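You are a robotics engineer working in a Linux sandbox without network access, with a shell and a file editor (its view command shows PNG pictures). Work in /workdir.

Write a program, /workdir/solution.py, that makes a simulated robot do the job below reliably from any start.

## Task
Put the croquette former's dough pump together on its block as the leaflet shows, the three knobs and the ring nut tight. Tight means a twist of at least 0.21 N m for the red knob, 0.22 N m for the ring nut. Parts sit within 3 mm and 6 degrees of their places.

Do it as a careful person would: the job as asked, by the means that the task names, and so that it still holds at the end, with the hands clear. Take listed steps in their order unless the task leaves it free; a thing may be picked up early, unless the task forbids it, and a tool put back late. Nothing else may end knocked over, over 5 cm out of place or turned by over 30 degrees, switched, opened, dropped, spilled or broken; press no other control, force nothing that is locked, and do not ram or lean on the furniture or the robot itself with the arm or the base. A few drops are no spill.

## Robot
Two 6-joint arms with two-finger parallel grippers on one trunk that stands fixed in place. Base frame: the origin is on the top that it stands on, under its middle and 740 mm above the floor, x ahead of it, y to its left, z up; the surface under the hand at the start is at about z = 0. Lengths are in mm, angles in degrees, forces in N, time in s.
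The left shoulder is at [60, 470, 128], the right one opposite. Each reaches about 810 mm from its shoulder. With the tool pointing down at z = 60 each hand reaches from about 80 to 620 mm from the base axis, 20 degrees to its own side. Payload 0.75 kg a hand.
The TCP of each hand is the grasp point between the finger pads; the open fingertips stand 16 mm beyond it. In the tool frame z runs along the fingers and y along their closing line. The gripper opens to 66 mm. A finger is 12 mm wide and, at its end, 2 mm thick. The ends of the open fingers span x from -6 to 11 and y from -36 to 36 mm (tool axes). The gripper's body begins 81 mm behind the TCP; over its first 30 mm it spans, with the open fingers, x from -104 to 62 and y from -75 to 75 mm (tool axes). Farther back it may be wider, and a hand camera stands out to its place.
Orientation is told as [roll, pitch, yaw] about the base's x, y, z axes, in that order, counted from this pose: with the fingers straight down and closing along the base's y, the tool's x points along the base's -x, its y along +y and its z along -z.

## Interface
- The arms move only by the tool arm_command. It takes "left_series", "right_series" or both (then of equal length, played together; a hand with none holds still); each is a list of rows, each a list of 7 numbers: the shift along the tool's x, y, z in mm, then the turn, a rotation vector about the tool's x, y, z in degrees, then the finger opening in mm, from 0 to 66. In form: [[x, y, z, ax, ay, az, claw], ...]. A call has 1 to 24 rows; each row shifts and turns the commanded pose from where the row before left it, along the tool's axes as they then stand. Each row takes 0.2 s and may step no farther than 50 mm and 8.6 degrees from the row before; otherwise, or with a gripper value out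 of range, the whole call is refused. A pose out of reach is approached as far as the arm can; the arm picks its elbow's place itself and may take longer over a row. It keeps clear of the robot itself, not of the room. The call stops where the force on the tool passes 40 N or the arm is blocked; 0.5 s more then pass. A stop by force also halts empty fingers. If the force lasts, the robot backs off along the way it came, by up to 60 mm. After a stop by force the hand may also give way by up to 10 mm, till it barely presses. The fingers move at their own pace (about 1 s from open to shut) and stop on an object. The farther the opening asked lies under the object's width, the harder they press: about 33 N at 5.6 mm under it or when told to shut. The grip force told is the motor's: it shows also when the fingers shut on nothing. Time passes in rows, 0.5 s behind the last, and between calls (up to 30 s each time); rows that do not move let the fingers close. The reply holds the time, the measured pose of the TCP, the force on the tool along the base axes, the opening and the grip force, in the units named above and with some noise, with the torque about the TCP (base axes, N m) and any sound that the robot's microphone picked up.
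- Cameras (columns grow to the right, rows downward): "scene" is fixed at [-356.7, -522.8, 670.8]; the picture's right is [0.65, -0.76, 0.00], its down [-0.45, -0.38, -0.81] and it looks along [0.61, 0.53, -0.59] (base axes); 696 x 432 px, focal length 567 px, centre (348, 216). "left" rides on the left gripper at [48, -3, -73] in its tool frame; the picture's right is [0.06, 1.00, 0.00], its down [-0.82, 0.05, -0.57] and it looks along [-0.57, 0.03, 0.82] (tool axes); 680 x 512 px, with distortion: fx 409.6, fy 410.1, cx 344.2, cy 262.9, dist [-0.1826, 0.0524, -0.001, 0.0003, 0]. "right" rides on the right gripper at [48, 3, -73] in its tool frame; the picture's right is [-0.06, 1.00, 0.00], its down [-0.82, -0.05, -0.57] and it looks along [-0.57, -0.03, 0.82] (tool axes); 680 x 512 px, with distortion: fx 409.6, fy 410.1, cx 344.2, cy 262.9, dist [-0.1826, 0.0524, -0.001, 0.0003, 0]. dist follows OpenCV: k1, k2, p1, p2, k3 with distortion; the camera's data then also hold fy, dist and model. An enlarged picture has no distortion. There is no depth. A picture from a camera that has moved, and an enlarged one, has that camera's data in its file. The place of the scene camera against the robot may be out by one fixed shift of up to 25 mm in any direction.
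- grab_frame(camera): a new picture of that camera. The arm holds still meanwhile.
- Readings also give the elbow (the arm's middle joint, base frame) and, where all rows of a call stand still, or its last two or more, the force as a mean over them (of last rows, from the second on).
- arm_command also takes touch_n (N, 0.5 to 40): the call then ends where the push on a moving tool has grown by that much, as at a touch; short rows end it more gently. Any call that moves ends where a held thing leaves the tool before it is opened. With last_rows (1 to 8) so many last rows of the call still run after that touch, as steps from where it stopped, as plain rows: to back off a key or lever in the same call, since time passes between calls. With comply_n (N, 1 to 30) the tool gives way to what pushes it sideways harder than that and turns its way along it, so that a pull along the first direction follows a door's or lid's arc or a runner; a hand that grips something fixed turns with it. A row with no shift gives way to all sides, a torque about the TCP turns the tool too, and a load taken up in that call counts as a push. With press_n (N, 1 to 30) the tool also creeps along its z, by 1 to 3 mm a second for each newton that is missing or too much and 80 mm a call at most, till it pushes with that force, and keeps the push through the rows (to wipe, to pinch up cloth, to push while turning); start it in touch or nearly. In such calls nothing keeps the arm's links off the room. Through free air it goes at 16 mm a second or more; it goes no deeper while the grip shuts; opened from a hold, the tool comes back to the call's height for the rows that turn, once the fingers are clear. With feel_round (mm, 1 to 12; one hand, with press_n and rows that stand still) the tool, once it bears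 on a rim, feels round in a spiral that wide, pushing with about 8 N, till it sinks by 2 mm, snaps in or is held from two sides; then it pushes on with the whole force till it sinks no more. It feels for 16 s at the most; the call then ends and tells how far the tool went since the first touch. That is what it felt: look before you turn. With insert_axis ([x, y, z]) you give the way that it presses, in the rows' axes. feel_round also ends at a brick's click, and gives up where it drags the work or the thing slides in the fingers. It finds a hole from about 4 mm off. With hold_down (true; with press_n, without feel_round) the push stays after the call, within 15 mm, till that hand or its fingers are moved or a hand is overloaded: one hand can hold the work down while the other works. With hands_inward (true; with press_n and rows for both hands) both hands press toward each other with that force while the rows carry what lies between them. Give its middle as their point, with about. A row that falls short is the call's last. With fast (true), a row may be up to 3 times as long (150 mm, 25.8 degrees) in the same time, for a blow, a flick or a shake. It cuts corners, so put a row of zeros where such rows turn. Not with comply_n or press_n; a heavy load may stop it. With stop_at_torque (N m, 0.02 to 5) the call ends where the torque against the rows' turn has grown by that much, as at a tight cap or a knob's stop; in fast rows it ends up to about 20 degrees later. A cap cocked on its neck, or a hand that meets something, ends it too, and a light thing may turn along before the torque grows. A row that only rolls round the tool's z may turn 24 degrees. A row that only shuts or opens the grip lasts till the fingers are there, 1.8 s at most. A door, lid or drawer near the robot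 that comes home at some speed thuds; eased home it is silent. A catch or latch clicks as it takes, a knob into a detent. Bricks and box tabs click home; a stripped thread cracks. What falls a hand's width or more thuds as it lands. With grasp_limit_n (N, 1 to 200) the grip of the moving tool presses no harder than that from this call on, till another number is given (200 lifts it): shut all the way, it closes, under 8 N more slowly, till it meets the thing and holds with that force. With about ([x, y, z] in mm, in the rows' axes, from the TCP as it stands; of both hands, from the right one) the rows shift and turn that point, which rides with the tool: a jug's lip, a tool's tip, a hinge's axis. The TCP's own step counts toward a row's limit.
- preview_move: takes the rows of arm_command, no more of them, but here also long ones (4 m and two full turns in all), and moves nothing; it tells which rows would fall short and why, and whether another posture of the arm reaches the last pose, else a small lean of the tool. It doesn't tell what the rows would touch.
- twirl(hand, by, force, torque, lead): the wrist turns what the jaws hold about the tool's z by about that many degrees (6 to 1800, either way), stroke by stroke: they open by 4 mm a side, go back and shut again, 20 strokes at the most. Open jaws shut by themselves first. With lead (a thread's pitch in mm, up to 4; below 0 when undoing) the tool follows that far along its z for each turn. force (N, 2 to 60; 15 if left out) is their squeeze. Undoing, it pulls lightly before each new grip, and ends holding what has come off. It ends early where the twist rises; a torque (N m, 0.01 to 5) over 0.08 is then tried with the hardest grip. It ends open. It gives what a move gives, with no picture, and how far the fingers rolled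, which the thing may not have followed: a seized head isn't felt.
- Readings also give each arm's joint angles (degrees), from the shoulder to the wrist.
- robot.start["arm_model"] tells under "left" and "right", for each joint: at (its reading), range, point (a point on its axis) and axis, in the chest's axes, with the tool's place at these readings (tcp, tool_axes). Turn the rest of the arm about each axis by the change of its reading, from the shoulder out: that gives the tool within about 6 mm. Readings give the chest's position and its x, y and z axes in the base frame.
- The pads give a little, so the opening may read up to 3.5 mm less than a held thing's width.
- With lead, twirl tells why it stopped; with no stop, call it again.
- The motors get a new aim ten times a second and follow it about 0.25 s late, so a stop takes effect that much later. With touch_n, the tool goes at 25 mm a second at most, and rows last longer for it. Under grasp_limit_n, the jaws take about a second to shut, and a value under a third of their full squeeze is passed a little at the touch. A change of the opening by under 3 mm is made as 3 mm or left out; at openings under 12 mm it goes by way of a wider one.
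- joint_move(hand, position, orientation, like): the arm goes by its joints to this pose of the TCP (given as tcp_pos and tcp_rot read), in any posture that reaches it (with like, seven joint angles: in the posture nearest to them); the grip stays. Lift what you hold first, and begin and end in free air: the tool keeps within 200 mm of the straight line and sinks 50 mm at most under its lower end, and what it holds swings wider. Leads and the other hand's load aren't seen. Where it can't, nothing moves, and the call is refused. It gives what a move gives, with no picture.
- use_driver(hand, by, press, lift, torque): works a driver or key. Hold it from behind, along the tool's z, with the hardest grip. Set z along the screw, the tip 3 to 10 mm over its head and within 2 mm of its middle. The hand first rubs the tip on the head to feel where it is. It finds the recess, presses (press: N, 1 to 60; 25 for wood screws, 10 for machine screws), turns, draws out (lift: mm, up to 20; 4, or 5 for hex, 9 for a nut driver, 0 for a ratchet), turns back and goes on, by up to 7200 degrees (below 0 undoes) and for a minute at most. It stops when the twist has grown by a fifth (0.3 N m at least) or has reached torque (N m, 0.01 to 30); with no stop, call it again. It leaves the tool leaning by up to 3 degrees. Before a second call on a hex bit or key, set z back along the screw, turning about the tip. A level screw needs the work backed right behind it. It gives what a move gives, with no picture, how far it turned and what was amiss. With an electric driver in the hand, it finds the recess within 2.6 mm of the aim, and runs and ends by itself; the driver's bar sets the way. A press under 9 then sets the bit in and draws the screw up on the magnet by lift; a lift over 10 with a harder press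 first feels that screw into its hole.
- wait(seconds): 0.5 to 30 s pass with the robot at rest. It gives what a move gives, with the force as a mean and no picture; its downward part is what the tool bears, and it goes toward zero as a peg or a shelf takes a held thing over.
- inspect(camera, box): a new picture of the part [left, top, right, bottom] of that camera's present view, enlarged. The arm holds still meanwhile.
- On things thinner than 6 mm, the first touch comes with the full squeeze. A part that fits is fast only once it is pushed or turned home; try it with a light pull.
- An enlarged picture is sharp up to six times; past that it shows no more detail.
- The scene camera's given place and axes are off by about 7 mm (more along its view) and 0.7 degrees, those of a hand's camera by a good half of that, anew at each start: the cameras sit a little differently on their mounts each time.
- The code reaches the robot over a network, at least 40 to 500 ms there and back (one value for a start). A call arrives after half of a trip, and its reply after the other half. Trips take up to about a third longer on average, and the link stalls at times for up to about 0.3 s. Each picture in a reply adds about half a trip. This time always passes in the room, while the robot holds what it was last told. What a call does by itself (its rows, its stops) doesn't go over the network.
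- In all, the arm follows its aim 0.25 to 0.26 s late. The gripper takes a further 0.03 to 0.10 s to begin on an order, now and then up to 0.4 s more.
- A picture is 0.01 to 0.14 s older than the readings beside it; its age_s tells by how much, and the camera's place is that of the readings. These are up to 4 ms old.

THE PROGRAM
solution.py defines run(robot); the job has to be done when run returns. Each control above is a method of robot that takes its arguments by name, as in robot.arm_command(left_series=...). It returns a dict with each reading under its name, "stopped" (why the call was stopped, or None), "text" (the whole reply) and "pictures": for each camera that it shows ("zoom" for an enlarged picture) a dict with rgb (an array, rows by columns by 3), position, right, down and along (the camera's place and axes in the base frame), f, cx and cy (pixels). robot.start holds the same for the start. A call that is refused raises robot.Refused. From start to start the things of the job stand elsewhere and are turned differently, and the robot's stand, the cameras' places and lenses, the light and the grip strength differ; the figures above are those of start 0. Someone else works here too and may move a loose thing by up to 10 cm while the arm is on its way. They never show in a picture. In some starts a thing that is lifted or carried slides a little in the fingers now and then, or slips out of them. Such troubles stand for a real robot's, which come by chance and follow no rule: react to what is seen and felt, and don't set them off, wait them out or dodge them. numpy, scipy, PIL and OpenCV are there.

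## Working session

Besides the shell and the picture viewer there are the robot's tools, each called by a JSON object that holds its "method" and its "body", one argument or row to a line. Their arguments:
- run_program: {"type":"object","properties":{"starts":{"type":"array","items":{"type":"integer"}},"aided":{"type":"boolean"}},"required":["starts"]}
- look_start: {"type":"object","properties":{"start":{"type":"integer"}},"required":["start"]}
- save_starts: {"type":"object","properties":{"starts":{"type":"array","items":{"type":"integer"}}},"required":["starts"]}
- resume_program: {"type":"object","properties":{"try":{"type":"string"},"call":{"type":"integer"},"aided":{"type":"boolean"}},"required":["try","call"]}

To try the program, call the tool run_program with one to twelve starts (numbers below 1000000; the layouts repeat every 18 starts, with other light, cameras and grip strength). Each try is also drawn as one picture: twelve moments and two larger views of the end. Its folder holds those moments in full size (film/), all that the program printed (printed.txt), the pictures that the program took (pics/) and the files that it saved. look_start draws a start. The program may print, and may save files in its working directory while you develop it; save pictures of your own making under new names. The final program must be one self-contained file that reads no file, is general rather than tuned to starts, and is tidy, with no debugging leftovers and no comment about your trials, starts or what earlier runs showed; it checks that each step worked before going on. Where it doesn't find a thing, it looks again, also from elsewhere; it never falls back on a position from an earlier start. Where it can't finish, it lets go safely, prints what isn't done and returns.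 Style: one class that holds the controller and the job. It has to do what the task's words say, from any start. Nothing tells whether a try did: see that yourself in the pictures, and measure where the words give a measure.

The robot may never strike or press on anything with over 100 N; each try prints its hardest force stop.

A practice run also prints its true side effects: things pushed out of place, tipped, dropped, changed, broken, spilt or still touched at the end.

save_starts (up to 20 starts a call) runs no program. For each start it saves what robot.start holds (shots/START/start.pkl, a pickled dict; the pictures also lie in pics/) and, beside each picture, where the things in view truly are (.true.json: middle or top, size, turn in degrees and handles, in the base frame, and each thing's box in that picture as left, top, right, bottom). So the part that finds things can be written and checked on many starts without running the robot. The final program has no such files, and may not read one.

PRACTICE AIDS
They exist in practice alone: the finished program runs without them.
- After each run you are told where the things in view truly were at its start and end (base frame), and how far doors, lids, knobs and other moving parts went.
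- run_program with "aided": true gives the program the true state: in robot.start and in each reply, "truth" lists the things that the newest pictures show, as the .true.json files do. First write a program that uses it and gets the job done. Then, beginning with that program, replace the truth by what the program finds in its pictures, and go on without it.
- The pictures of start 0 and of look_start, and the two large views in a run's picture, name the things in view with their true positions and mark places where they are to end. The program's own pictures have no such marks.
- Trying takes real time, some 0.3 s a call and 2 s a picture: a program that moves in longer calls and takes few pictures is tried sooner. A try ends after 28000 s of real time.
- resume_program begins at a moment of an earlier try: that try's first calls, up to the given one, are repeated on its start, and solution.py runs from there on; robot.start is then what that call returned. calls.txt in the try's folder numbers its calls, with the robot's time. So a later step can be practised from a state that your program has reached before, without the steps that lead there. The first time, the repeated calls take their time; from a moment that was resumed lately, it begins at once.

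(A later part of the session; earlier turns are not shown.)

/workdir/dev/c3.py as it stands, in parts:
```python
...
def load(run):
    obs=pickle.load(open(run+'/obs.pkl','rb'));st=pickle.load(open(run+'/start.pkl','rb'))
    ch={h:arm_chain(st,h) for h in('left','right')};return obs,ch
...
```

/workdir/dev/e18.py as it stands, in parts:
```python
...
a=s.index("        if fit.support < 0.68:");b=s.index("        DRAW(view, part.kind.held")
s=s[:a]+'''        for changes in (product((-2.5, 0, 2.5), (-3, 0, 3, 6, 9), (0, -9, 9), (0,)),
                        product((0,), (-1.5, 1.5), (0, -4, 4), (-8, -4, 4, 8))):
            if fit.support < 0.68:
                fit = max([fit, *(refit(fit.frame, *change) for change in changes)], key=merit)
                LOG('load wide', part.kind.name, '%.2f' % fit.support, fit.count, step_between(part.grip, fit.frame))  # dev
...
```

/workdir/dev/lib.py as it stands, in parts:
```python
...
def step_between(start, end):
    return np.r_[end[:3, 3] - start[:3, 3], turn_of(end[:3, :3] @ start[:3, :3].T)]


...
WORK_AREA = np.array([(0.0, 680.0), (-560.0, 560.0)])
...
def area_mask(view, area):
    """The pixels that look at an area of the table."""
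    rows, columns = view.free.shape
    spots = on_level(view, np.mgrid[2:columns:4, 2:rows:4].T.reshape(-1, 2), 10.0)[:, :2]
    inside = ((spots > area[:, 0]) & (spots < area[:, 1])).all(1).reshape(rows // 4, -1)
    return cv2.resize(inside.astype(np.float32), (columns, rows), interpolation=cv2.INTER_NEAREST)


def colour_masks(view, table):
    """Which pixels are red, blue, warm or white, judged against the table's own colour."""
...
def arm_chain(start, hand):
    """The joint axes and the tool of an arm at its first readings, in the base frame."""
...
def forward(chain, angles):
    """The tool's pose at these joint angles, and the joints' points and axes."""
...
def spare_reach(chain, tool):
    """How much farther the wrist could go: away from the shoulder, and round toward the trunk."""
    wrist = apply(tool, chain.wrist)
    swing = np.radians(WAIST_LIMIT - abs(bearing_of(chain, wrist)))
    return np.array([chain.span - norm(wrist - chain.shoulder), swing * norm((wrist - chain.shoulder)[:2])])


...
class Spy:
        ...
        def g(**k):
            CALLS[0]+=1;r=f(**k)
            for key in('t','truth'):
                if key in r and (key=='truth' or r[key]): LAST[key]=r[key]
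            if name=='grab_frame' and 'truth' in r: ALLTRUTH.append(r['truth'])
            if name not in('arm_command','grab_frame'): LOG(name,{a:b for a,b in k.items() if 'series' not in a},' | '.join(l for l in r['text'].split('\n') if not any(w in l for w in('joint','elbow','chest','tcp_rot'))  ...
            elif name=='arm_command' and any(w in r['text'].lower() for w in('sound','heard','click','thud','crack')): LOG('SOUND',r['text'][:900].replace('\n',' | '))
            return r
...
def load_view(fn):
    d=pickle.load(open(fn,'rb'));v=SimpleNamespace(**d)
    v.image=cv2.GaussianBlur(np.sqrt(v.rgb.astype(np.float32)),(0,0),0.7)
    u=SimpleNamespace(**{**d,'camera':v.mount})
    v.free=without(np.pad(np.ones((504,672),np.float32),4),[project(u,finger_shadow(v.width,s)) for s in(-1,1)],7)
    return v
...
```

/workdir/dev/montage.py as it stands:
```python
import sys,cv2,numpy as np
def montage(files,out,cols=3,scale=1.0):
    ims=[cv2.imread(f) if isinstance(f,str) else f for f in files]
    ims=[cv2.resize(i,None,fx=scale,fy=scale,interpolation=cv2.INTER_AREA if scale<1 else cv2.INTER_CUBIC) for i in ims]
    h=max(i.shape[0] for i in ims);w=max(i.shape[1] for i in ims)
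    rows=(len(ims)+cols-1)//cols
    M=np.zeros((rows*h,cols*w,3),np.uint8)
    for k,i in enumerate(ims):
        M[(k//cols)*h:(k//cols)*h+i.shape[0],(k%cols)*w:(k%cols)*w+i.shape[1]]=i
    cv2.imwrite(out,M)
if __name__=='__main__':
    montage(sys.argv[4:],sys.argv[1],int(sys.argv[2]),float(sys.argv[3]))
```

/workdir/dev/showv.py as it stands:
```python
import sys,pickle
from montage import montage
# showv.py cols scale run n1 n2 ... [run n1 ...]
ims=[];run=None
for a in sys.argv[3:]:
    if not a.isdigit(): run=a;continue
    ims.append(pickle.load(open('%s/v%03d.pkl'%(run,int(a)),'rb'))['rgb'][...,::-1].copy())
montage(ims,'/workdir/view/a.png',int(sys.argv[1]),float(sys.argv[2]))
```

```bash
cd /workdir && sed -n '/^\[35[4-9] /,/^\[38[3-9] /p' runs/018_start5/out.txt | grep -v "picture\|preview" | cut -c1-170 | head -60; cd dev; python3 showv.py 2 1 ../runs/018_start3 1 2 3 4
```

```text
[354 681s] move left [159.88 101.48  84.6 ] err [-0.61 -0.54  1.19  0.04  0.19  0.04] F [-0.6  0.6  0.7] w 26.2
[355 681s] examine filling tube 0.72 214 [ 0.15  0.06  0.03 -0.12  0.   -1.11]
[355 681s]   truth filling tube in block [-146.48   94.2    24.  ] [0.0, 48.0] yaw -1.0 tilt 0 est-true [-0.34 -0.65  0.03] est tilt 0.1
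[356 683s] move left [159.5   92.52  48.11] err [ 1.18 -0.92  0.57 -0.09 -0.13  0.17] F [ 0.  -0.7 -0.5] w 26.2
[357 684s] move left [159.48  93.53  45.14] err [ 1.35  0.79  0.5   0.22 -0.11  0.14] F [-0.7  0.8  0.1] w 26.2
[358 685s] move left [157.78  91.81  44.81] err [-0.36 -0.92  0.17 -0.07 -0.03  0.13] F [ 0.6 -0.7 -0.6] w 26.2
[359 686s] fingers 0 8.4
[360 688s] move left [157.42  92.15  65.44] err [-0.56  0.64 -1.46  0.19  0.2   0.07] F [-0.2 -0.3 -0.7] w 8.4
[361 693s] move left [345.86 -74.17 120.21] err [-0.47  0.25  0.44 -0.19  0.14  0.26] F [ 2.2 -4.3  1.1] w 8.4
[362 693s] load filling tube 0.93 170 [ 0.51 -0.18 -2.41  0.11 -1.08  0.13]
[362 693s]   truth filling tube in block [ 38.32 -74.02 100.  ] [76.0, 124.0] yaw 44.0 tilt 0 est-true [-1.38  0.26  1.33] est tilt 1.1
[362 693s] block here 0.94 204 [-0.22 -0.08  0.18  0.22  0.14 -0.2 ]
[362 693s] miss [-0.56  1.17  8.53 -1.29 -0.51  0.27]
[363 695s] move left [346.53 -76.63 112.22] err [-0.61 -0.1   1.95  0.05  0.24 -0.05] F [-0.5  1.  -0.2] w 8.4
[364 696s] move left [347.12 -76.22 103.67] err [-0.02  0.31 -6.6   0.49  0.27 -0.02] F [ 1.4 -3.1  0.1] w 8.4
[365 698s] move left [346.64 -76.46 110.8 ] err [-0.5   0.07  0.54 -0.21  0.09  0.03] F [ 3.2 -5.7  1. ] w 8.4
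[366 699s] push left [346.93 -76.68 105.59] err [-0.2  -0.14  2.99 -0.38 -0.01 -0.  ] F [ 3.7 -6.2  0.6] w 8.4
[366 699s] to go 17.3 of 14.3 [-0.19 -0.43]
[367 701s] push left [346.92 -75.19 101.11] err [-0.21  1.34  7.18 -0.25 -0.05  0.  ] F [-2.4  2.7 -2.7] w 8.4
[367 701s] to go 12.8 of 5.7 [-0.18  1.16]
[367 701s] CAUGHT
[368 703s] move left [347.02 -76.42 112.73] err [-0.12  0.11 -2.54  0.18  0.21  0.08] F [ 3.4 -7.7  0.2] w 8.4
[369 703s] load filling tube 0.92 169 [-0.    0.03 -0.01 -0.04 -0.02 -0.06]
[369 703s]   truth filling tube in block [ 38.32 -75.02  91.  ] [66.0, 115.0] yaw 44.0 tilt 2 est-true [-0.95 -0.29  1.28] est tilt 0.5
[369 703s] block here 0.60 129 [-0.64  0.06 -2.4  -0.04 -0.24  0.01]
[369 703s] miss [ 0.06 -0.24  1.47  0.47  0.56  0.03]
[370 705s] move left [347.54 -75.2  111.58] err [ 1.15  0.68  3.28 -0.34 -0.11  0.07] F [ 1.5 -2.  -0.1] w 8.4
[371 706s] move left [345.27 -75.91 108.8 ] err [-1.12 -0.03  0.51 -0.12 -0.1  -0.01] F [ 0.7 -0.7 -1.1] w 8.4
[372 708s] move left [345.76 -74.91 115.78] err [-0.64  0.97  7.49 -0.3   0.02  0.06] F [-3.1  6.1 -2.9] w 8.4
[373 709s] move left [347.25 -75.68 107.51] err [ 0.86  0.19 -0.79  0.02 -0.14  0.12] F [-3.   6.2 -1.5] w 8.4
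[374 711s] push left [346.76 -76.91 106.46] err [ 0.36 -1.03  5.83 -0.42 -0.16 -0.14] F [ 1.8 -2.1  0.6] w 8.4
[374 711s] to go 20.1 of 14.3 [ 0.49 -1.34]
[374 711s] CAUGHT
[375 713s] move left [347.45 -76.56 116.88] err [ 1.06 -0.68  3.58 -0.12 -0.09 -0.06] F [-4.4  7.2 -1.6] w 8.4
[376 713s] load filling tube 0.95 173 [-0.02  0.03 -0.13 -0.06  0.06  0.15]
[376 713s]   truth filling tube in block [ 39.32 -76.02  97.  ] [72.0, 121.0] yaw 44.0 tilt 1 est-true [-1.23  0.27  1.43] est tilt 0.4
[376 713s] block here 0.92 201 [-0.32 -0.1   0.2   0.18  0.09 -0.19]
[376 713s] miss [ 1.26 -1.21  5.75 -0.18 -0.52 -0.06]
[377 714s] move left [347.42 -76.85 105.81] err [ 0.95 -1.23 -4.21  0.01  0.12  0.02] F [ 2.  -3.  -0.4] w 8.4
[378 716s] move left [347.13 -76.06 104.33] err [ 0.65 -0.44 -5.68  0.19 -0.   -0.04] F [ 3.7 -6.2  0.1] w 8.4
[379 718s] move left [346.73 -76.06 104.73] err [ 0.25 -0.44 -5.29  0.14  0.08 -0.07] F [ 2.1 -4.   0. ] w 8.4
[380 719s] move left [346.83 -74.86 110.33] err [ 0.35  0.76  0.32  0.19 -0.   -0.03] F [ 0.5  0.8 -0.7] w 8.4
[381 721s] push left [347.43 -76.07 101.72] err [ 0.95 -0.45 -0.63  0.02 -0.1  -0.06] F [ 3.7 -8.4  0. ] w 8.4
[381 721s] to go 13.7 of 14.3 [ 1.03 -0.44]
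[382 723s] push left [347.12 -75.39  93.92] err [ 0.64  0.23  0.23 -0.07 -0.16 -0.1 ] F [ 3.7 -7.7  0.4] w 8.4
[382 723s] to go 5.9 of 5.7 [0.76 0.18]
[383 725s] push left [347.11 -76.    90.6 ] err [ 0.64 -0.38  5.59 -0.2  -0.12 -0.03] F [ 2.7 -5.5  0.7] w 8.4
```

View /workdir/view/a.png

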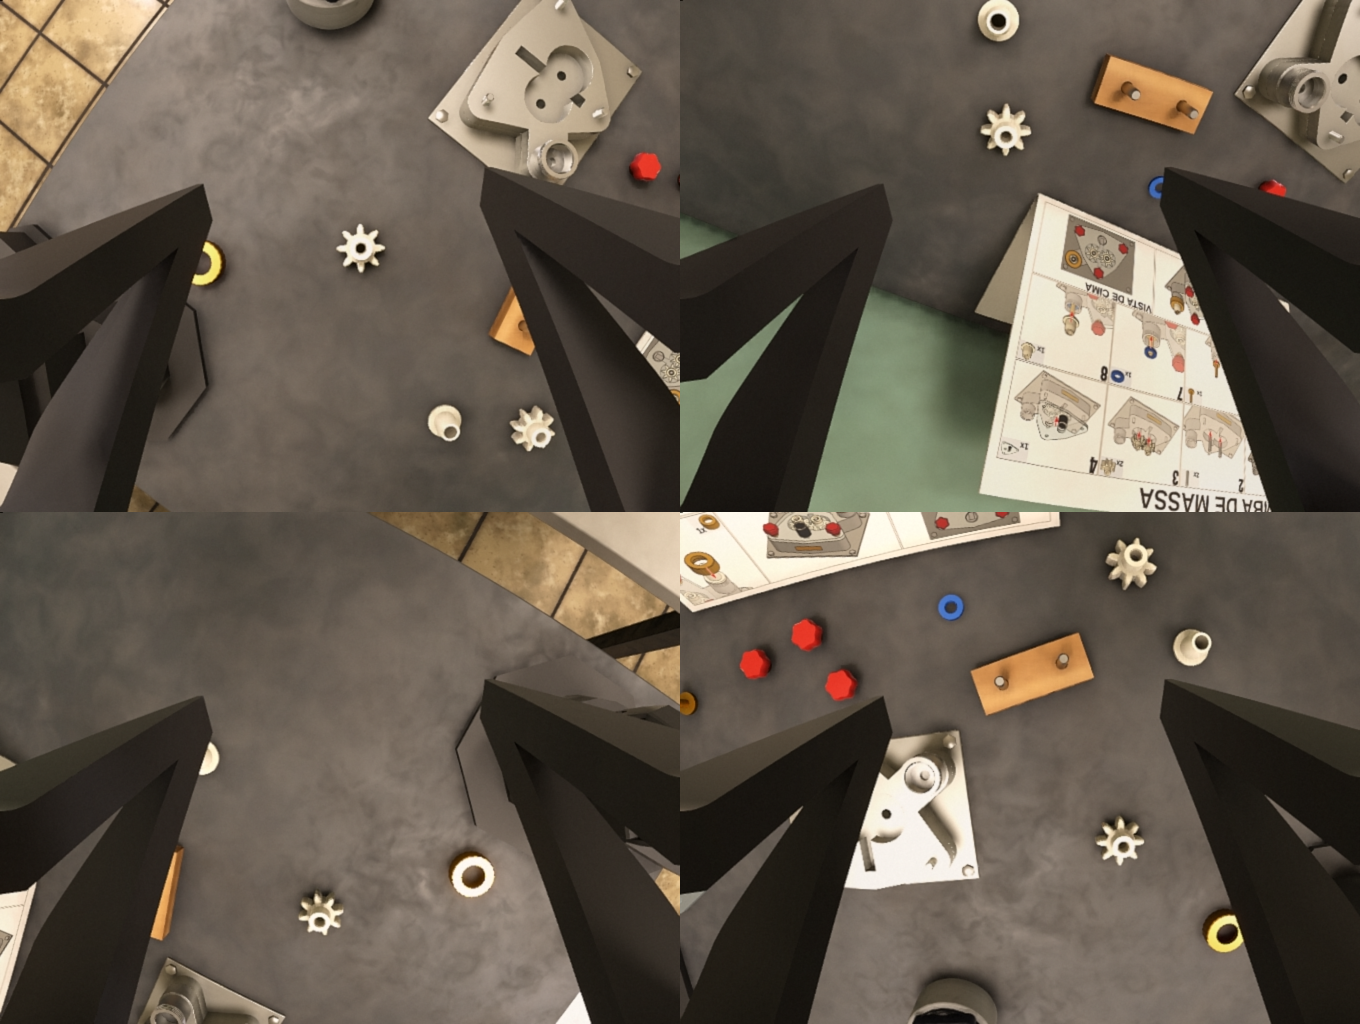

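```bash
cd /workdir/dev && cat > mv5.py <<'E'
from lib import *
st=pickle.load(open('/workdir/shots/0/start.pkl','rb'));ch={h:arm_chain(st,h) for h in('left','right')}
R=[]
for f in sorted(glob.glob('/workdir/runs/%s_*/moves.pkl'%sys.argv[1])):
    for m in pickle.load(open(f,'rb')):
        if not m['free']: continue
        c=ch[m['arm']];g=forward(c,m['goal'])[0];e=forward(c,m['end'])[0];b=forward(c,m['before'])[0]
        d=step_between(g,e);R.append((spare_reach(c,g)[0],norm(g[:3,3]-b[:3,3]),norm(d[:2]),abs(d[2])))
R=np.array(R)
for lo,hi in((0,8),(8,14),(14,20),(20,30),(30,45),(45,70),(70,120),(120,500)):
    s=(R[:,0]>=lo)&(R[:,0]<hi)
    print(lo,hi,*['%s n=%d xy %s z %s'%(n,k.sum(),np.percentile(R[k,2],[50,90]),np.percentile(R[k,3],[50,90,100])) for n,k in(('small',s&(R[:,1]<8)),('long',s&(R[:,1]>=8))) if k.any()])
E
python3 mv5.py 018; cat > mask1.py <<'E'
from lib import *
from montage import montage
ims=[]
for n in(1,3,4):
    v=load_view('/workdir/runs/018_start3/v%03d.pkl'%n);free=v.free*area_mask(v,WORK_AREA)
    m=colour_masks(v,free);im=v.rgb[...,::-1].copy()//2
    for k,c in(('white',(255,255,255)),('warm',(0,200,255)),('red',(0,0,255)),('blue',(255,0,0))): im[(m[k]*free)>0]=c
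    ims.append(im)
montage(ims,'/workdir/view/a.png',3,.7)
E
python3 mask1.py
```

```text
0 8 small n=7 xy [0.8  1.39] z [4.2  6.08 6.65] long n=8 xy [0.57 1.5 ] z [2.25 6.76 7.83]
8 14 small n=13 xy [1.14 1.59] z [0.75 3.03 7.51] long n=12 xy [0.87 1.75] z [1.72 4.14 4.47]
14 20 small n=8 xy [0.92 1.4 ] z [0.99 2.6  4.64] long n=8 xy [1.4  2.14] z [0.89 2.52 3.78]
20 30 small n=30 xy [0.81 1.7 ] z [1.06 2.49 5.47] long n=35 xy [1.11 1.86] z [0.79 4.1  6.92]
30 45 small n=54 xy [1.09 2.41] z [1.06 2.28 3.67] long n=67 xy [1.14 2.13] z [1.01 2.95 8.34]
45 70 small n=24 xy [0.82 1.55] z [0.85 1.35 1.78] long n=69 xy [1.05 2.04] z [0.96 2.14 3.6 ]
70 120 small n=68 xy [0.84 1.85] z [0.55 1.81 3.65] long n=82 xy [0.83 1.95] z [0.73 2.61 5.4 ]
120 500 small n=112 xy [0.87 1.64] z [0.44 1.15 2.56] long n=345 xy [1.   1.76] z [0.55 1.56 4.16]
```

View /workdir/view/a.png

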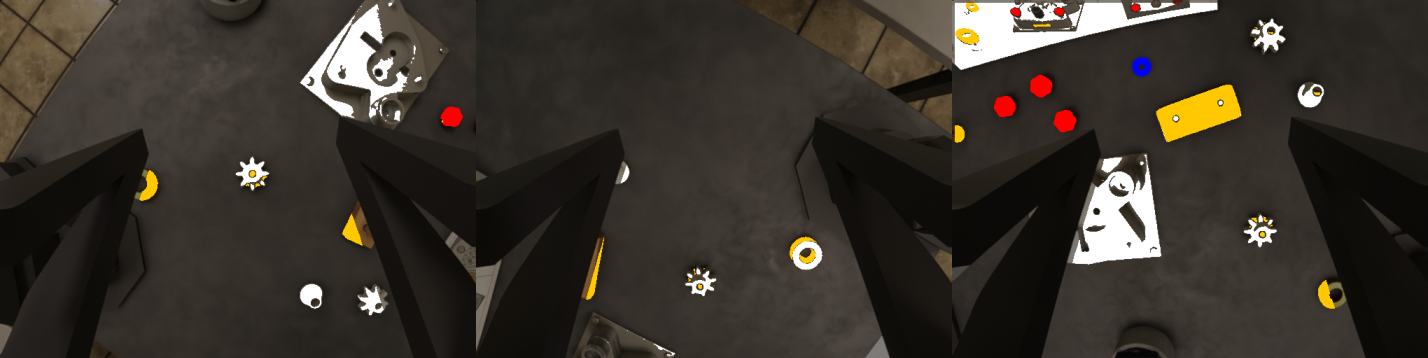

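```bash
cd /workdir; wc -l src/*.py dev/*.py | tail -80; cat dev/mk.sh; cat src/00_head.py src/10_geom.py src/20_shapes.py src/30_models.py
```

```text
    17 src/00_head.py
    59 src/10_geom.py
    97 src/20_shapes.py
   124 src/30_models.py
   147 src/40_vision.py
    97 src/45_find.py
   154 src/50_kin.py
    31 src/55_misc.py
   235 src/60_arm.py
   104 src/62_where.py
   160 src/65_plan.py
   246 src/70_hand.py
    83 src/80_job.py
     4 src/90_run.py
    20 dev/a1.py
    20 dev/a2.py
    35 dev/ba0.py
    69 dev/ba1.py
    40 dev/base.py
    14 dev/c1.py
    28 dev/c2.py
    39 dev/c3.py
    31 dev/col.py
    22 dev/common.py
    32 dev/cover1.py
    25 dev/cover2.py
    25 dev/d1.py
    27 dev/dbg.py
    16 dev/e1.py
   192 dev/e17.py
    19 dev/e18.py
     7 dev/e19.py
    28 dev/e2.py
     4 dev/e20.py
    78 dev/e21.py
    25 dev/e3.py
    84 dev/e4.py
     2 dev/ed.py
    11 dev/f1.py
    23 dev/fake.py
    17 dev/fake2.py
    51 dev/fake3.py
     7 dev/g1.py
    20 dev/g2.py
    12 dev/g3.py
    16 dev/h1.py
    67 dev/hooks.py
    13 dev/j1.py
    19 dev/j2.py
    24 dev/j3.py
    33 dev/kin.py
  1652 dev/lib.py
    14 dev/load1.py
    10 dev/load2.py
     9 dev/mask1.py
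    12 dev/montage.py
    17 dev/mv1.py
     6 dev/mv2.py
    22 dev/mv3.py
    22 dev/mv4.py
    12 dev/mv5.py
    70 dev/p1.py
    27 dev/p2.py
    17 dev/r1.py
    19 dev/r2.py
    17 dev/r3.py
    23 dev/r4.py
    37 dev/r5.py
    19 dev/rect.py
    42 dev/s1.py
    19 dev/seal1.py
    10 dev/seal2.py
     3 dev/show.py
     8 dev/showv.py
    13 dev/t1.py
    45 dev/vis0.py
     4 dev/whole.py
    15 dev/x_waist.py
  4917 total
#!/bin/bash
cd /workdir; cat src/[0-9]*.py dev/hooks.py dev/dbg.py > dev/lib.py
if [ -n "$1" ]; then cat src/[0-9]*.py dev/hooks.py "$@" > solution.py; python3 -m py_compile solution.py; fi
"""Puts the croquette former's dough pump together with two arms and their hand cameras.

Lengths are in mm and angles in degrees. A pose is a 4 x 4 matrix. The motors' readings are
only roughly where the hands are, so each arm is calibrated against the pump block, and every
grasp and insertion is aimed by fitting edge models of the parts to a fresh picture.
"""
from collections import namedtuple
from functools import lru_cache, partial
from itertools import product
from types import SimpleNamespace

import cv2
import numpy as np
from numpy.linalg import inv, norm
from scipy.optimize import least_squares
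from scipy.spatial.transform import Rotation


# ---------------------------------------------------------------- poses

FINGERS_DOWN = np.diag([-1.0, 1.0, -1.0])


def pose(position=(0, 0, 0), rotation=np.eye(3)):
    matrix = np.eye(4)
    matrix[:3, :3], matrix[:3, 3] = rotation, position
    return matrix


def turn(vector):
    """The rotation matrix of a rotation vector."""
    return cv2.Rodrigues(np.radians(np.asarray(vector, float)))[0]


def turn_of(rotation):
    """The rotation vector of a rotation matrix."""
    return Rotation.from_matrix(rotation[:3, :3]).as_rotvec(degrees=True)


def upright(position, yaw=0.0):
    return pose(position, turn((0, 0, yaw)))


def hand_pose(position, yaw, pitch=0.0):
    """A tool pose with the fingers down; the hand camera looks toward the yaw."""
    return pose(position, turn((0, 0, yaw)) @ turn((0, pitch, 0)) @ FINGERS_DOWN)


def yaw_of(frame):
    return np.degrees(np.arctan2(-frame[0, 1], frame[1, 1]))


def tilt_of(frame):
    return np.degrees(np.arccos(min(1.0, abs(frame[2, 2]))))


def wrap(angle, period=360.0):
    return (angle + period / 2) % period - period / 2


def apply(frame, points):
    return np.asarray(points, float) @ frame[:3, :3].T + frame[:3, 3]


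def nudged(frame, step):
    """The frame shifted by step[:3] and turned about its origin by step[3:], in outer axes."""
    return pose(frame[:3, 3] + step[:3], turn(step[3:]) @ frame[:3, :3])


def step_between(start, end):
    return np.r_[end[:3, 3] - start[:3, 3], turn_of(end[:3, :3] @ start[:3, :3].T)]


def lifted(frame, height):
    return pose(frame[:3, 3] + (0, 0, height), frame[:3, :3])


# ---------------------------------------------------------------- shapes

CELL = 0.25


def circle(radius, centre=(0, 0), corners=48):
    angle = np.arange(corners) * 2 * np.pi / corners
    return np.c_[np.cos(angle), np.sin(angle)] * radius + centre


def lobed(radius, depth, lobes):
    points = circle(1.0, corners=12 * lobes)
    return points * (radius + depth * np.cos(np.arange(12 * lobes) * np.pi / 6))[:, None]


def rectangle(x0, x1, y0, y1):
    return np.array([(x0, y0), (x1, y0), (x1, y1), (x0, y1)], float)


def hull(*outlines):
    return cv2.convexHull(np.vstack(outlines).astype(np.float32))[:, 0].astype(float)


def ring(outline, z):
    return np.c_[outline, np.full(len(outline), float(z))]


def prism(outline, *heights):
    return [ring(outline, z) for z in heights]


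def lathe(*profile, centre=(0, 0)):
    return [ring(circle(radius, centre), z) for radius, z in profile]


def along_lines(starts, ends, spacing):
    """Evenly spaced points on a chain of straight lines, each with the line's direction."""
    lengths = norm(ends - starts, axis=1) + 1e-9
    reached = np.cumsum(lengths)
    count = max(2, int(round(reached[-1] / spacing)))
    at = (np.arange(count) + 0.5) * reached[-1] / count
    line = np.searchsorted(reached, at)
    direction = (ends - starts)[line] / lengths[line, None]
    return np.c_[ends[line] - direction * (reached[line] - at)[:, None], direction]


def solid(bodies, holes=(), extras=(), spacing=1.5, plain=()):
    """An edge model from stacks of rings: bodies, holes cut in them, extras set on top.

    The rings of a stack rise; its rims are edges, apart from those listed in plain.
    """
    stacks = [*bodies, *holes, *extras]
    corners = np.vstack([r for stack in stacks for r in stack])
    origin = corners[:, :2].min(0) - 2
    relief = np.zeros(((corners[:, :2].max(0) + 2 - origin) / CELL).astype(int), np.float32)
    for group, is_hole in ((bodies, False), (holes, True), (extras, False)):
        for stack in group:
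            layer = np.full_like(relief, 1e3 if is_hole else 0)
            levels = [low + (high - low) * part for low, high in zip(stack, stack[1:])
                      for part in np.linspace(0, 1, 9)]
            for level in levels[::-1] if is_hole else levels:
                cells = np.round((level[:, 1::-1] - origin[::-1]) / CELL * 16).astype(np.int32)
                cv2.fillPoly(layer, [cells], float(level[0, 2]), shift=4)
            relief = np.minimum(relief, layer) if is_hole else np.maximum(relief, layer)
    rims = np.vstack([along_lines(r, np.roll(r, -1, 0), spacing) for stack in stacks
                      for r in stack if not any(r is other for other in plain)])
    shape = SimpleNamespace(origin=origin, spacing=spacing, corners=corners, height=corners[:, 2].max(),
                            relief=cv2.erode(relief, np.ones((3, 3), np.uint8)),
                            walls=[w for stack in (*bodies, *extras) for w in zip(stack, stack[1:])])
    across = np.c_[rims[:, 4], -rims[:, 3], np.zeros(len(rims))]
    sides = [relief_at(shape, rims[:, :3] + side * across) for side in (-0.8, 0.8)]
    shape.rims = rims[np.abs(sides[0] - sides[1]) > 0.2]
    return shape


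def relief_at(shape, points):
    cell = np.round((points[..., :2] - shape.origin) / CELL).astype(int)
    cell = np.clip(cell, 0, np.array(shape.relief.shape) - 1)
    return shape.relief[cell[..., 0], cell[..., 1]]


def edges_seen(shape, eye):
    """The rims and outlines of a shape that an eye in its frame sees: points and directions."""
    edges = [shape.rims]
    for low, high in shape.walls:
        normal = np.cross(np.roll(low, -1, 0) - low, high - low)
        facing = np.einsum('ij,ij->i', normal, eye - low) > 0
        if high[0, 2] - low[0, 2] > 2 * shape.spacing:
            edges += [along_lines(low[i:i + 1], high[i:i + 1], shape.spacing)
                      for i in np.flatnonzero(facing != np.roll(facing, 1))]
    edges = np.vstack(edges)
    ray = eye - edges[:, :3]
    ray /= norm(ray, axis=1)[:, None]
    path = edges[:, None, :3] + ray[:, None] * np.arange(1.0, 1.6 * shape.height + 2, 0.7)[:, None]
    return edges[(relief_at(shape, path) <= np.maximum(path[..., 2], 0)).all(1)]


# ---------------------------------------------------------------- the pump, in its block's frame

BORES = np.array([(0, -20.5), (0, 20.5)])
STUDS = np.array([(50.0, 0.0), (-48.0, 68.0), (-48.0, -68.0)])
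INLET, OUTLET = np.array([-48.0, 0.0]), np.array([38.0, -75.0])
POCKET_Z, BLOCK_Z, STUD_Z, OUTLET_Z = 20.0, 38.0, 55.0, 64.0
PUMP_OUTLINE = hull(*(circle(17, stud) for stud in STUDS), [(-74.1, 0), (21.5, 49.4), (21.5, -49.4)])
HOLDER_HOLES = np.array([(-30.0, 0.0, 4.0), (30.0, 0.0, 4.0)])
FULL_GRIP = 200


def block_shape():
    plate = prism(rectangle(-83.7, 75.9, -104.7, 104.7), 0, 3.2)
    body = prism(PUMP_OUTLINE, 3.2, BLOCK_Z)
    lug = prism(hull(circle(21, OUTLET), [(0, -55.6), (34, -31)]), 3.2, BLOCK_Z)
    pockets = [prism(circle(25.8, bore), POCKET_Z, BLOCK_Z) for bore in BORES]
    pockets.append(prism(rectangle(-54.2, 32, -6.15, 6.15), POCKET_Z, BLOCK_Z))
    bores = [prism(circle(5.25, bore), 4, POCKET_Z) for bore in BORES]
    studs = [lathe((4, BLOCK_Z), (4, STUD_Z - 1), (3, STUD_Z), centre=stud) for stud in STUDS]
    outlet = lathe((18.65, BLOCK_Z), (18.65, OUTLET_Z), centre=OUTLET)
    mouth = lathe((13.4, OUTLET_Z - 18), (13.4, OUTLET_Z - 1), (14.4, OUTLET_Z), centre=OUTLET)
    plain = [stack[0] for stack in (plate, body, lug, mouth, *pockets, *bores, *studs)]
    return solid([plate, body, lug, outlet], [*pockets, *bores, mouth], studs, 2.0,
                 plain + [mouth[1], *(stud[1] for stud in studs)])


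def holder_shape():
    return solid([prism(rectangle(-55, 55, -22.5, 22.5), 0, 20)], spacing=2.0)


def shaft_shape(sunk):
    foot = [(5, sunk)] if sunk else [(3.7, 0), (5, 1.3)]
    return solid([lathe(*foot, (5, 45.7), (3.7, 47))], spacing=0.7)


def gear_shape():
    def teeth(shrink):
        flank = [(14.45, 3.6 - shrink), (19.7, 3.2 - shrink), (24.25 - shrink, 1.35 - shrink / 2)]
        tooth = np.array([*((x, -y) for x, y in flank), *flank[::-1], (13.75, 5.7)])
        return np.vstack([tooth @ turn((0, 0, 45 * k))[:2, :2].T for k in range(8)])

    wheel = [ring(teeth(0), 0), ring(teeth(0), 16), ring(teeth(1), 17.5)]
    return solid([wheel, lathe((11, 17.5), (11, 32))], [lathe((5.4, 0), (5.4, 31), (6.4, 32))], spacing=1.0)


def cover_shape():
    holes = [*(circle(11.8, bore) for bore in BORES), *(circle(4.7, stud) for stud in STUDS)]
    holes = [prism(hole - INLET, 0, 8) for hole in holes] + [lathe((11.9, 0), (11.9, 34))]
    return solid([prism(PUMP_OUTLINE - INLET, 0, 8), lathe((13.9, 8), (13.9, 34))], holes, spacing=2.0,
                 plain=[hole[0] for hole in holes])


def knob_shape():
    head = [ring(lobed(radius, 1.1, 6), z) for radius, z in ((14.75, 10.5), (14.75, 21.3), (13.4, 23))]
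    return solid([lathe((8, 0), (8, 10.5)), head], spacing=1.0)


def tube_shape():
    return solid([lathe((12.9, 0), (12.9, 5)), lathe((4.95, 5), (4.95, 46.6), (3.7, 48))],
                 [lathe((3.3, 5), (3.3, 48))], spacing=1.0)


def seal_shape(squash=(1, 1, 1)):
    wall, hole = lathe((12.65, 0), (12.65, 5)), lathe((5.85, 1), (5.85, 4), (6.7, 5))
    return solid([[rim * squash for rim in wall]], [[rim * squash for rim in hole]], spacing=0.8)


def nozzle_shape():
    return solid([lathe((12.8, 0), (12.8, 6)), lathe((18.1, 6), (18.1, 9)),
                  lathe((12.1, 9), (12.1, 25.8), (9.6, 36))], [lathe((7, 0), (7, 36))], spacing=1.0)


def nut_shape():
    return solid([lathe((23.55, 0), (23.55, 15), (22.6, 16))], [lathe((12.9, 12), (12.9, 16))], spacing=1.2)


def leaflet_face(across, height):
    """Points on the leaning leaflet, in a frame at the middle of its foot with x away from the reader."""
    across, height = np.broadcast_arrays(across, height)
    return np.stack([0.5 * height, across, height], -1).reshape(-1, 3)


def part_kind(name, shape, colour, count=1, period=0, width=0.0, tips=0.0, contact=0.0, squeeze=FULL_GRIP,
              pitch=0.0, turns=0, tight=0.0, showing=None, held=None):
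    """What there is to know of a kind of part.

    It looks the same after a turn by period. The fingers take it where it is width wide, with their
    tips that high over its foot and contact of their length on it. A threaded part has a pitch, runs
    down in about so many turns and is tight from that twist on. showing is what can be seen of it
    when it stands in a bore, held its shape between the fingers.
    """
    return SimpleNamespace(name=name, shape=shape, colour=colour, count=count, period=period, width=width,
                           tips=tips, contact=contact, squeeze=squeeze, pitch=pitch, turns=turns, tight=tight,
                           showing=showing or shape, held=held or shape, off_centre=0.0 if pitch else 2.5,
                           radius=norm(shape.corners[:, :2], axis=1).max())


BLOCK = block_shape()
HOLDER = part_kind('shaft block', holder_shape(), 'warm', period=180)
SHAFT = part_kind('shaft', shaft_shape(0), 'white', 2, width=10, tips=27, contact=18, showing=shaft_shape(16))
GEAR = part_kind('gear', gear_shape(), 'white', 2, period=45, width=22, tips=20, contact=12)
COVER = part_kind('cover', cover_shape(), None, period=360, width=28, tips=12, contact=20)
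KNOB = part_kind('knob', knob_shape(), 'red', 3, period=60, width=30, tips=8, contact=16,
                 pitch=1.25, turns=6, tight=0.21)
TUBE = part_kind('filling tube', tube_shape(), 'warm', width=10, tips=27, contact=18)
SEAL = part_kind('seal', seal_shape(), 'blue', width=25, tips=0.5, contact=4, squeeze=6,
                 held=seal_shape((1.02, 0.93, 1)))
NOZZLE = part_kind('nozzle', nozzle_shape(), 'white', width=24, tips=12, contact=14)
NUT = part_kind('ring nut', nut_shape(), 'warm', width=48, tips=3, contact=12, pitch=2.0, turns=3,
                tight=0.22)
ON_TABLE = (HOLDER, GEAR, COVER, KNOB, TUBE, SEAL, NOZZLE, NUT)

# The leaflet's steps: the part, where it goes, and the heights of its foot where it first meets
# the pump, where the fingers let it go and where it ends.
Step = namedtuple('Step', 'kind spots entry release final')
STEPS = (Step(SHAFT, BORES, POCKET_Z, 4.0, 4.0),
         Step(GEAR, BORES, 51.0, POCKET_Z, POCKET_Z),
         Step(COVER, [INLET], STUD_Z, BLOCK_Z, BLOCK_Z),
         Step(KNOB, STUDS, STUD_Z, 53.5, 46.0),
         Step(TUBE, [OUTLET], OUTLET_Z, 46.0, 46.0),
         Step(SEAL, [OUTLET], 94.0, 65.0, 52.0),
         Step(NOZZLE, [OUTLET], 94.0, 57.0, 57.0),
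         Step(NUT, [OUTLET], 94.0, 62.4, 56.0))
```

```bash
cd /workdir; cat src/40_vision.py src/45_find.py
```

```text
# ---------------------------------------------------------------- pictures

def project(view, points):
    """Pixels of points in the frame that view.camera is given in; far off if out of sight."""
    local = (points - view.camera[:3, 3]) @ view.camera[:3, :3]
    depth = np.maximum(local[..., 2], 1e-3)
    x, y = local[..., 0] / depth, local[..., 1] / depth
    r2 = np.minimum(x * x + y * y, 2.5)
    k1, k2, p1, p2, k3 = view.distortion
    gain = 1 + r2 * (k1 + r2 * (k2 + r2 * k3))
    bent = np.stack([x * gain + 2 * p1 * x * y + p2 * (r2 + 2 * x * x),
                     y * gain + 2 * p2 * x * y + p1 * (r2 + 2 * y * y)], -1)
    return np.clip(bent * view.focal + view.centre, -3000, 3000)


def on_level(view, pixels, z):
    """Where the sight lines through pixels meet the level at height z."""
    flat = (np.asarray(pixels, float).reshape(-1, 1, 2) - view.centre) / view.focal
    flat = cv2.undistortPoints(flat, np.eye(3), view.distortion)[:, 0]
    ray = np.c_[flat, np.ones(len(flat))] @ view.camera[:3, :3].T
    eye = view.camera[:3, 3]
    return eye + ray * ((z - eye[2]) / np.minimum(ray[:, 2:], -1e-3))


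def sample(image, pixels):
    """Image values at a two-dimensional array of pixels; zero outside the picture."""
    pixels = pixels.astype(np.float32)
    return cv2.remap(image, pixels[..., 0], pixels[..., 1], cv2.INTER_LINEAR)


def edge_pixels(view, shape, frame, free):
    """The shape's edges that show in the free part of the picture, with pixels and normals."""
    edges = edges_seen(shape, apply(inv(frame), view.camera[:3, 3]))
    pixels = project(view, apply(frame, edges[:, :3]))
    run = project(view, apply(frame, edges[:, :3] + edges[:, 3:])) - pixels
    length = norm(run, axis=1)
    keep = (sample(free, pixels[None])[0] > 0.99) & (length > 0.3 * np.median(length))
    normals = np.c_[-run[keep, 1], run[keep, 0]] / length[keep, None]
    return edges[keep, :3], pixels[keep], normals


def nearest_edges(view, pixels, normals, reach):
    """How far along each normal a clear edge lies, and its contrast."""
    offsets = np.arange(-reach - 1, reach + 1.01, 0.5)
    line = pixels[:, None] + offsets[:, None] * normals[:, None]
    beside = normals[:, None, ::-1] * (1.5, -1.5)
    profile = sum(sample(view.image, line + side * beside) for side in (-1, 0, 1)) / 3
    slope = norm(profile[:, 2:] - profile[:, :-2], axis=2)
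    before, middle, after = slope[:, :-2], slope[:, 1:-1], slope[:, 2:]
    offsets = offsets[2:-2]
    peaks = middle * (middle > before) * (middle >= after)
    best = (np.sqrt(peaks) * np.exp(-(offsets / reach) ** 2)).argmax(1)
    at = np.arange(len(pixels)), best
    bend = np.minimum(before[at] - 2 * middle[at] + after[at], -1e-6)
    return offsets[best] + np.clip(0.25 * (before[at] - after[at]) / bend, -0.5, 0.5), peaks[at]


def fit_shape(view, shape, start, doubt, reaches=(8, 5, 3, 2, 2), free=None, expected=None):
    """Moves a shape from the pose start till its edges lie on the picture's.

    doubt holds how far the pose may be from expected: along and about the outer axes.
    """
    free = view.free if free is None else free
    expected = start if expected is None else expected
    prior = np.diag(1 / np.asarray(doubt, float) ** 2)
    fit = SimpleNamespace(frame=start, support=0.0, count=0, information=prior)
    for reach in reaches:
        points, pixels, normals = edge_pixels(view, shape, fit.frame, free)
        if len(points) < 12:
            return SimpleNamespace(frame=start, support=0.0, count=0, information=prior)
        offsets, contrast = nearest_edges(view, pixels, normals, reach)
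        found = pixels + normals * offsets[:, None]
        trust = np.clip(contrast / view.grain - 1, 0, 3) / 3

        def misfit(frame):
            return np.einsum('ij,ij->i', project(view, apply(frame, points)) - found, normals)

        for _ in range(3):
            error = misfit(fit.frame)
            slopes = np.stack([misfit(nudged(fit.frame, step)) - error for step in 0.01 * np.eye(6)], 1) / 0.01
            weight = trust / (1 + (error / (0.3 * reach)) ** 2) / max(1.0, 0.5 * reach) ** 2
            fit.information = slopes.T @ (slopes * weight[:, None])
            pull = slopes.T @ (weight * error) + prior @ step_between(expected, fit.frame)
            fit.frame = nudged(fit.frame, -np.linalg.solve(fit.information + prior, pull))
        agree = (np.abs(misfit(fit.frame)) < 1.0) & (trust > 0.3)
        fit.support, fit.count = agree.mean(), int(agree.sum())
    return fit


def best_fit(view, shape, starts, doubt, reaches=(8, 5, 3, 2, 2), free=None):
    return max((fit_shape(view, shape, start, doubt, reaches, free) for start in starts),
               key=lambda fit: fit.support * min(fit.count, 40))


def edge_field(image, grain, blur):
    """Edge directions as doubled angles, so that light and dark sides count alike."""
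    gx, gy = (cv2.Sobel(image, -1, *order, scale=1 / 8) for order in ((1, 0), (0, 1)))
    field = np.dstack([(gx * gx - gy * gy).sum(2), 2 * (gx * gy).sum(2)])
    field /= norm(field, axis=2, keepdims=True) + (2 * grain) ** 2
    return cv2.GaussianBlur(field, (0, 0), blur)


def edge_pattern(pixels, normals, size):
    pattern = np.zeros((*size, 2), np.float32)
    doubled = np.c_[normals[:, 0] ** 2 - normals[:, 1] ** 2, 2 * normals[:, 0] * normals[:, 1]]
    np.add.at(pattern, tuple(np.round(pixels[:, ::-1]).astype(int).T), doubled)
    return pattern


def search_level(view, shape, z, area, yaws, cell=2.0):
    """Likely poses of a shape whose rims at height z lie somewhere in an area of the table."""
    rims = shape.rims[np.abs(shape.rims[:, 2] - z) < 0.1]
    half = int(norm(rims[:, :2], axis=1).max() / cell) + 2
    xs, ys = (np.arange(low - half * cell, high + half * cell, cell) for low, high in area)
    grid = np.dstack([*np.meshgrid(xs, ys), np.full((len(ys), len(xs)), z)])
    pixels = project(view, grid)
    top = sample(cv2.GaussianBlur(view.image, (0, 0), 0.8), pixels)
    usable = cv2.erode(sample(view.free, pixels), np.ones((5, 5), np.uint8))
    field = edge_field(top, view.grain, 1.2) * usable[..., None]
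    found = []
    for yaw in yaws:
        spin = turn((0, 0, yaw))[:2, :2]
        pattern = edge_pattern(rims[:, :2] @ spin.T / cell + half, (rims[:, 4:2:-1] * (1, -1)) @ spin.T,
                               (2 * half + 1,) * 2)
        _, score, _, (column, row) = cv2.minMaxLoc(cv2.matchTemplate(field, pattern, cv2.TM_CCORR))
        found.append((score, upright((xs[column + half], ys[row + half], 0), yaw)))
    return [frame for _, frame in sorted(found, key=lambda entry: -entry[0])]


def seen_from(view, frame):
    """The same view with its camera given in another frame."""
    return SimpleNamespace(**{**vars(view), 'camera': inv(frame) @ view.camera})


def without(free, outlines, margin):
    """The free part of a picture less these outlines and a margin round them."""
    hidden = np.zeros(free.shape, np.uint8)
    for outline in outlines:
        corners = [np.round(outline).astype(np.int32)]
        cv2.polylines(cv2.fillPoly(hidden, corners, 1), corners, True, 1, 2 * margin + 1)
    return free * (1 - hidden)


def outlines_of(view, shape, frame):
    """Outlines in the picture that together cover a shape."""
    return [hull(project(view, apply(frame, np.vstack(wall)))) for wall in shape.walls]

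# ---------------------------------------------------------------- finding things

WORK_AREA = np.array([(0.0, 680.0), (-560.0, 560.0)])
ON_LEVEL = (6, 6, 0.7, 0.2, 0.2, 10)


def area_mask(view, area):
    """The pixels that look at an area of the table."""
    rows, columns = view.free.shape
    spots = on_level(view, np.mgrid[2:columns:4, 2:rows:4].T.reshape(-1, 2), 10.0)[:, :2]
    inside = ((spots > area[:, 0]) & (spots < area[:, 1])).all(1).reshape(rows // 4, -1)
    return cv2.resize(inside.astype(np.float32), (columns, rows), interpolation=cv2.INTER_NEAREST)


def colour_masks(view, table):
    """Which pixels are red, blue, warm or white, judged against the table's own colour."""
    logs = 2 * np.log(view.image + 0.5)
    tones = np.dstack([logs[..., 0] - logs[..., 1], logs[..., 2] - logs[..., 1], logs.max(2)])
    known = tones[table > 0] if table.any() else tones.reshape(-1, 3)
    dull = known[known[:, 2] <= np.percentile(known[:, 2], 70)]
    red, blue, light = np.moveaxis(tones - np.median(dull, axis=0), 2, 0)
    masks = {'red': (red > 0.6) & (blue > -0.55 * red), 'blue': (blue > 0.3) & (red < -0.05),
             'warm': (blue < -0.27) & (blue < -0.8 * red) & (red > -0.1),
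             'white': (light > 0.6) & (np.abs(blue) < 0.3) & (np.abs(red) < 0.25)}
    return {name: mask.astype(np.uint8) for name, mask in masks.items()}


def colour_share(view, kind, frame):
    """How much of a part's outline at this pose is filled with its colour."""
    outline = 1 - without(np.ones_like(view.free), outlines_of(view, kind.shape, frame), 0)
    share = (colour_masks(view, view.free)[kind.colour] * outline).sum() / (outline.sum() + 1)
    LOG('colour share', kind.name, share)  # dev
    return share


def overlap(first, second):
    """The share that two convex outlines have in common."""
    first, second = np.float32(first), np.float32(second)
    common = cv2.intersectConvexConvex(first, second)[0]
    return common / (cv2.contourArea(first) + cv2.contourArea(second) - common + 1e-6)


def spot_by_colour(view, kind, free, colours):
    """Fits of a kind of part to the patches of its colour; each has a score up to 1."""
    mask = cv2.morphologyEx(colours[kind.colour] * (free > 0), cv2.MORPH_CLOSE, np.ones((3, 3), np.uint8))
    for contour in cv2.findContours(mask, cv2.RETR_EXTERNAL, cv2.CHAIN_APPROX_SIMPLE)[0]:
        patch = hull(contour[:, 0])
        if len(patch) < 5 or cv2.contourArea(np.float32(patch)) < 60:
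            continue
        guesses = []
        for yaw in np.arange(0, kind.period or 1, 11.25):
            frame = upright((*on_level(view, middle_of(patch), kind.shape.height / 2)[0, :2], 0), yaw)
            shown = middle_of(hull(project(view, apply(frame, kind.shape.corners))))
            frame[:2, 3] += np.subtract(*on_level(view, [middle_of(patch), shown], kind.shape.height / 2))[:2]
            guesses.append((overlap(patch, hull(project(view, apply(frame, kind.shape.corners)))), frame))
        best = max(share for share, _ in guesses)
        fits = [fit_shape(view, kind.shape, frame, ON_LEVEL, (5, 3, 2), free)
                for share, frame in guesses if share > max(0.5, best - 0.15)]
        if fits:
            fit = max(fits, key=lambda fit: fit.support)
            fit.score = fit.support * overlap(patch, hull(project(view, apply(fit.frame, kind.shape.corners))))
            yield fit


def middle_of(outline):
    moments = cv2.moments(np.float32(outline))
    return np.array([moments['m10'], moments['m01']]) / (moments['m00'] + 1e-9)


def spot_cover(view, free):
    """The clear cover has no colour of its own, so it is found by its outline."""
    view = SimpleNamespace(**{**vars(view), 'free': free})
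    for start in search_level(view, COVER.shape, 8.0, WORK_AREA, range(-180, 180, 6), 3.0)[:2]:
        fit = fit_shape(view, COVER.shape, start, ON_LEVEL, (10, 7, 5, 3, 2))
        fit.score = fit.support * min(1.0, fit.count / 200)
        yield fit


def find_leaflet(views):
    """The frame at the middle of the leaflet's foot: where paper borders on table in the views."""
    across, heights = np.linspace(-200, 200, 17), np.arange(10, 70, 10)[:, None]
    paper = np.r_[leaflet_face(across, 7), leaflet_face([-202, 202], heights)]
    beside = np.r_[leaflet_face(across, 0) - (8, 0, 0), leaflet_face([-218, 218], heights)]
    spots = np.mgrid[440:660:5, -260:300:8, 0:1].reshape(3, -1).T[:, None]
    masks = [cv2.blur(colour_masks(view, area_mask(view, WORK_AREA) * view.free)['white'] * view.free, (5, 5))
             for view in views]
    found = []
    for yaw in np.arange(-18, 19, 2.5):
        spin, score = turn((0, 0, yaw)), 0
        for view, mask in zip(views, masks):
            inner, outer = (project(view, spots + points @ spin.T) for points in (paper, beside))
            score = score + ((sample(mask, inner) - sample(mask, outer)) * sample(view.free, outer)).sum(1)
        found.append((score.max(), upright(spots[score.argmax(), 0], yaw)))
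    score, frame = max(found, key=lambda entry: entry[0])
    LOG('leaflet', score, frame[:2, 3], yaw_of(frame))  # dev
    return frame if score > 8 else None
```

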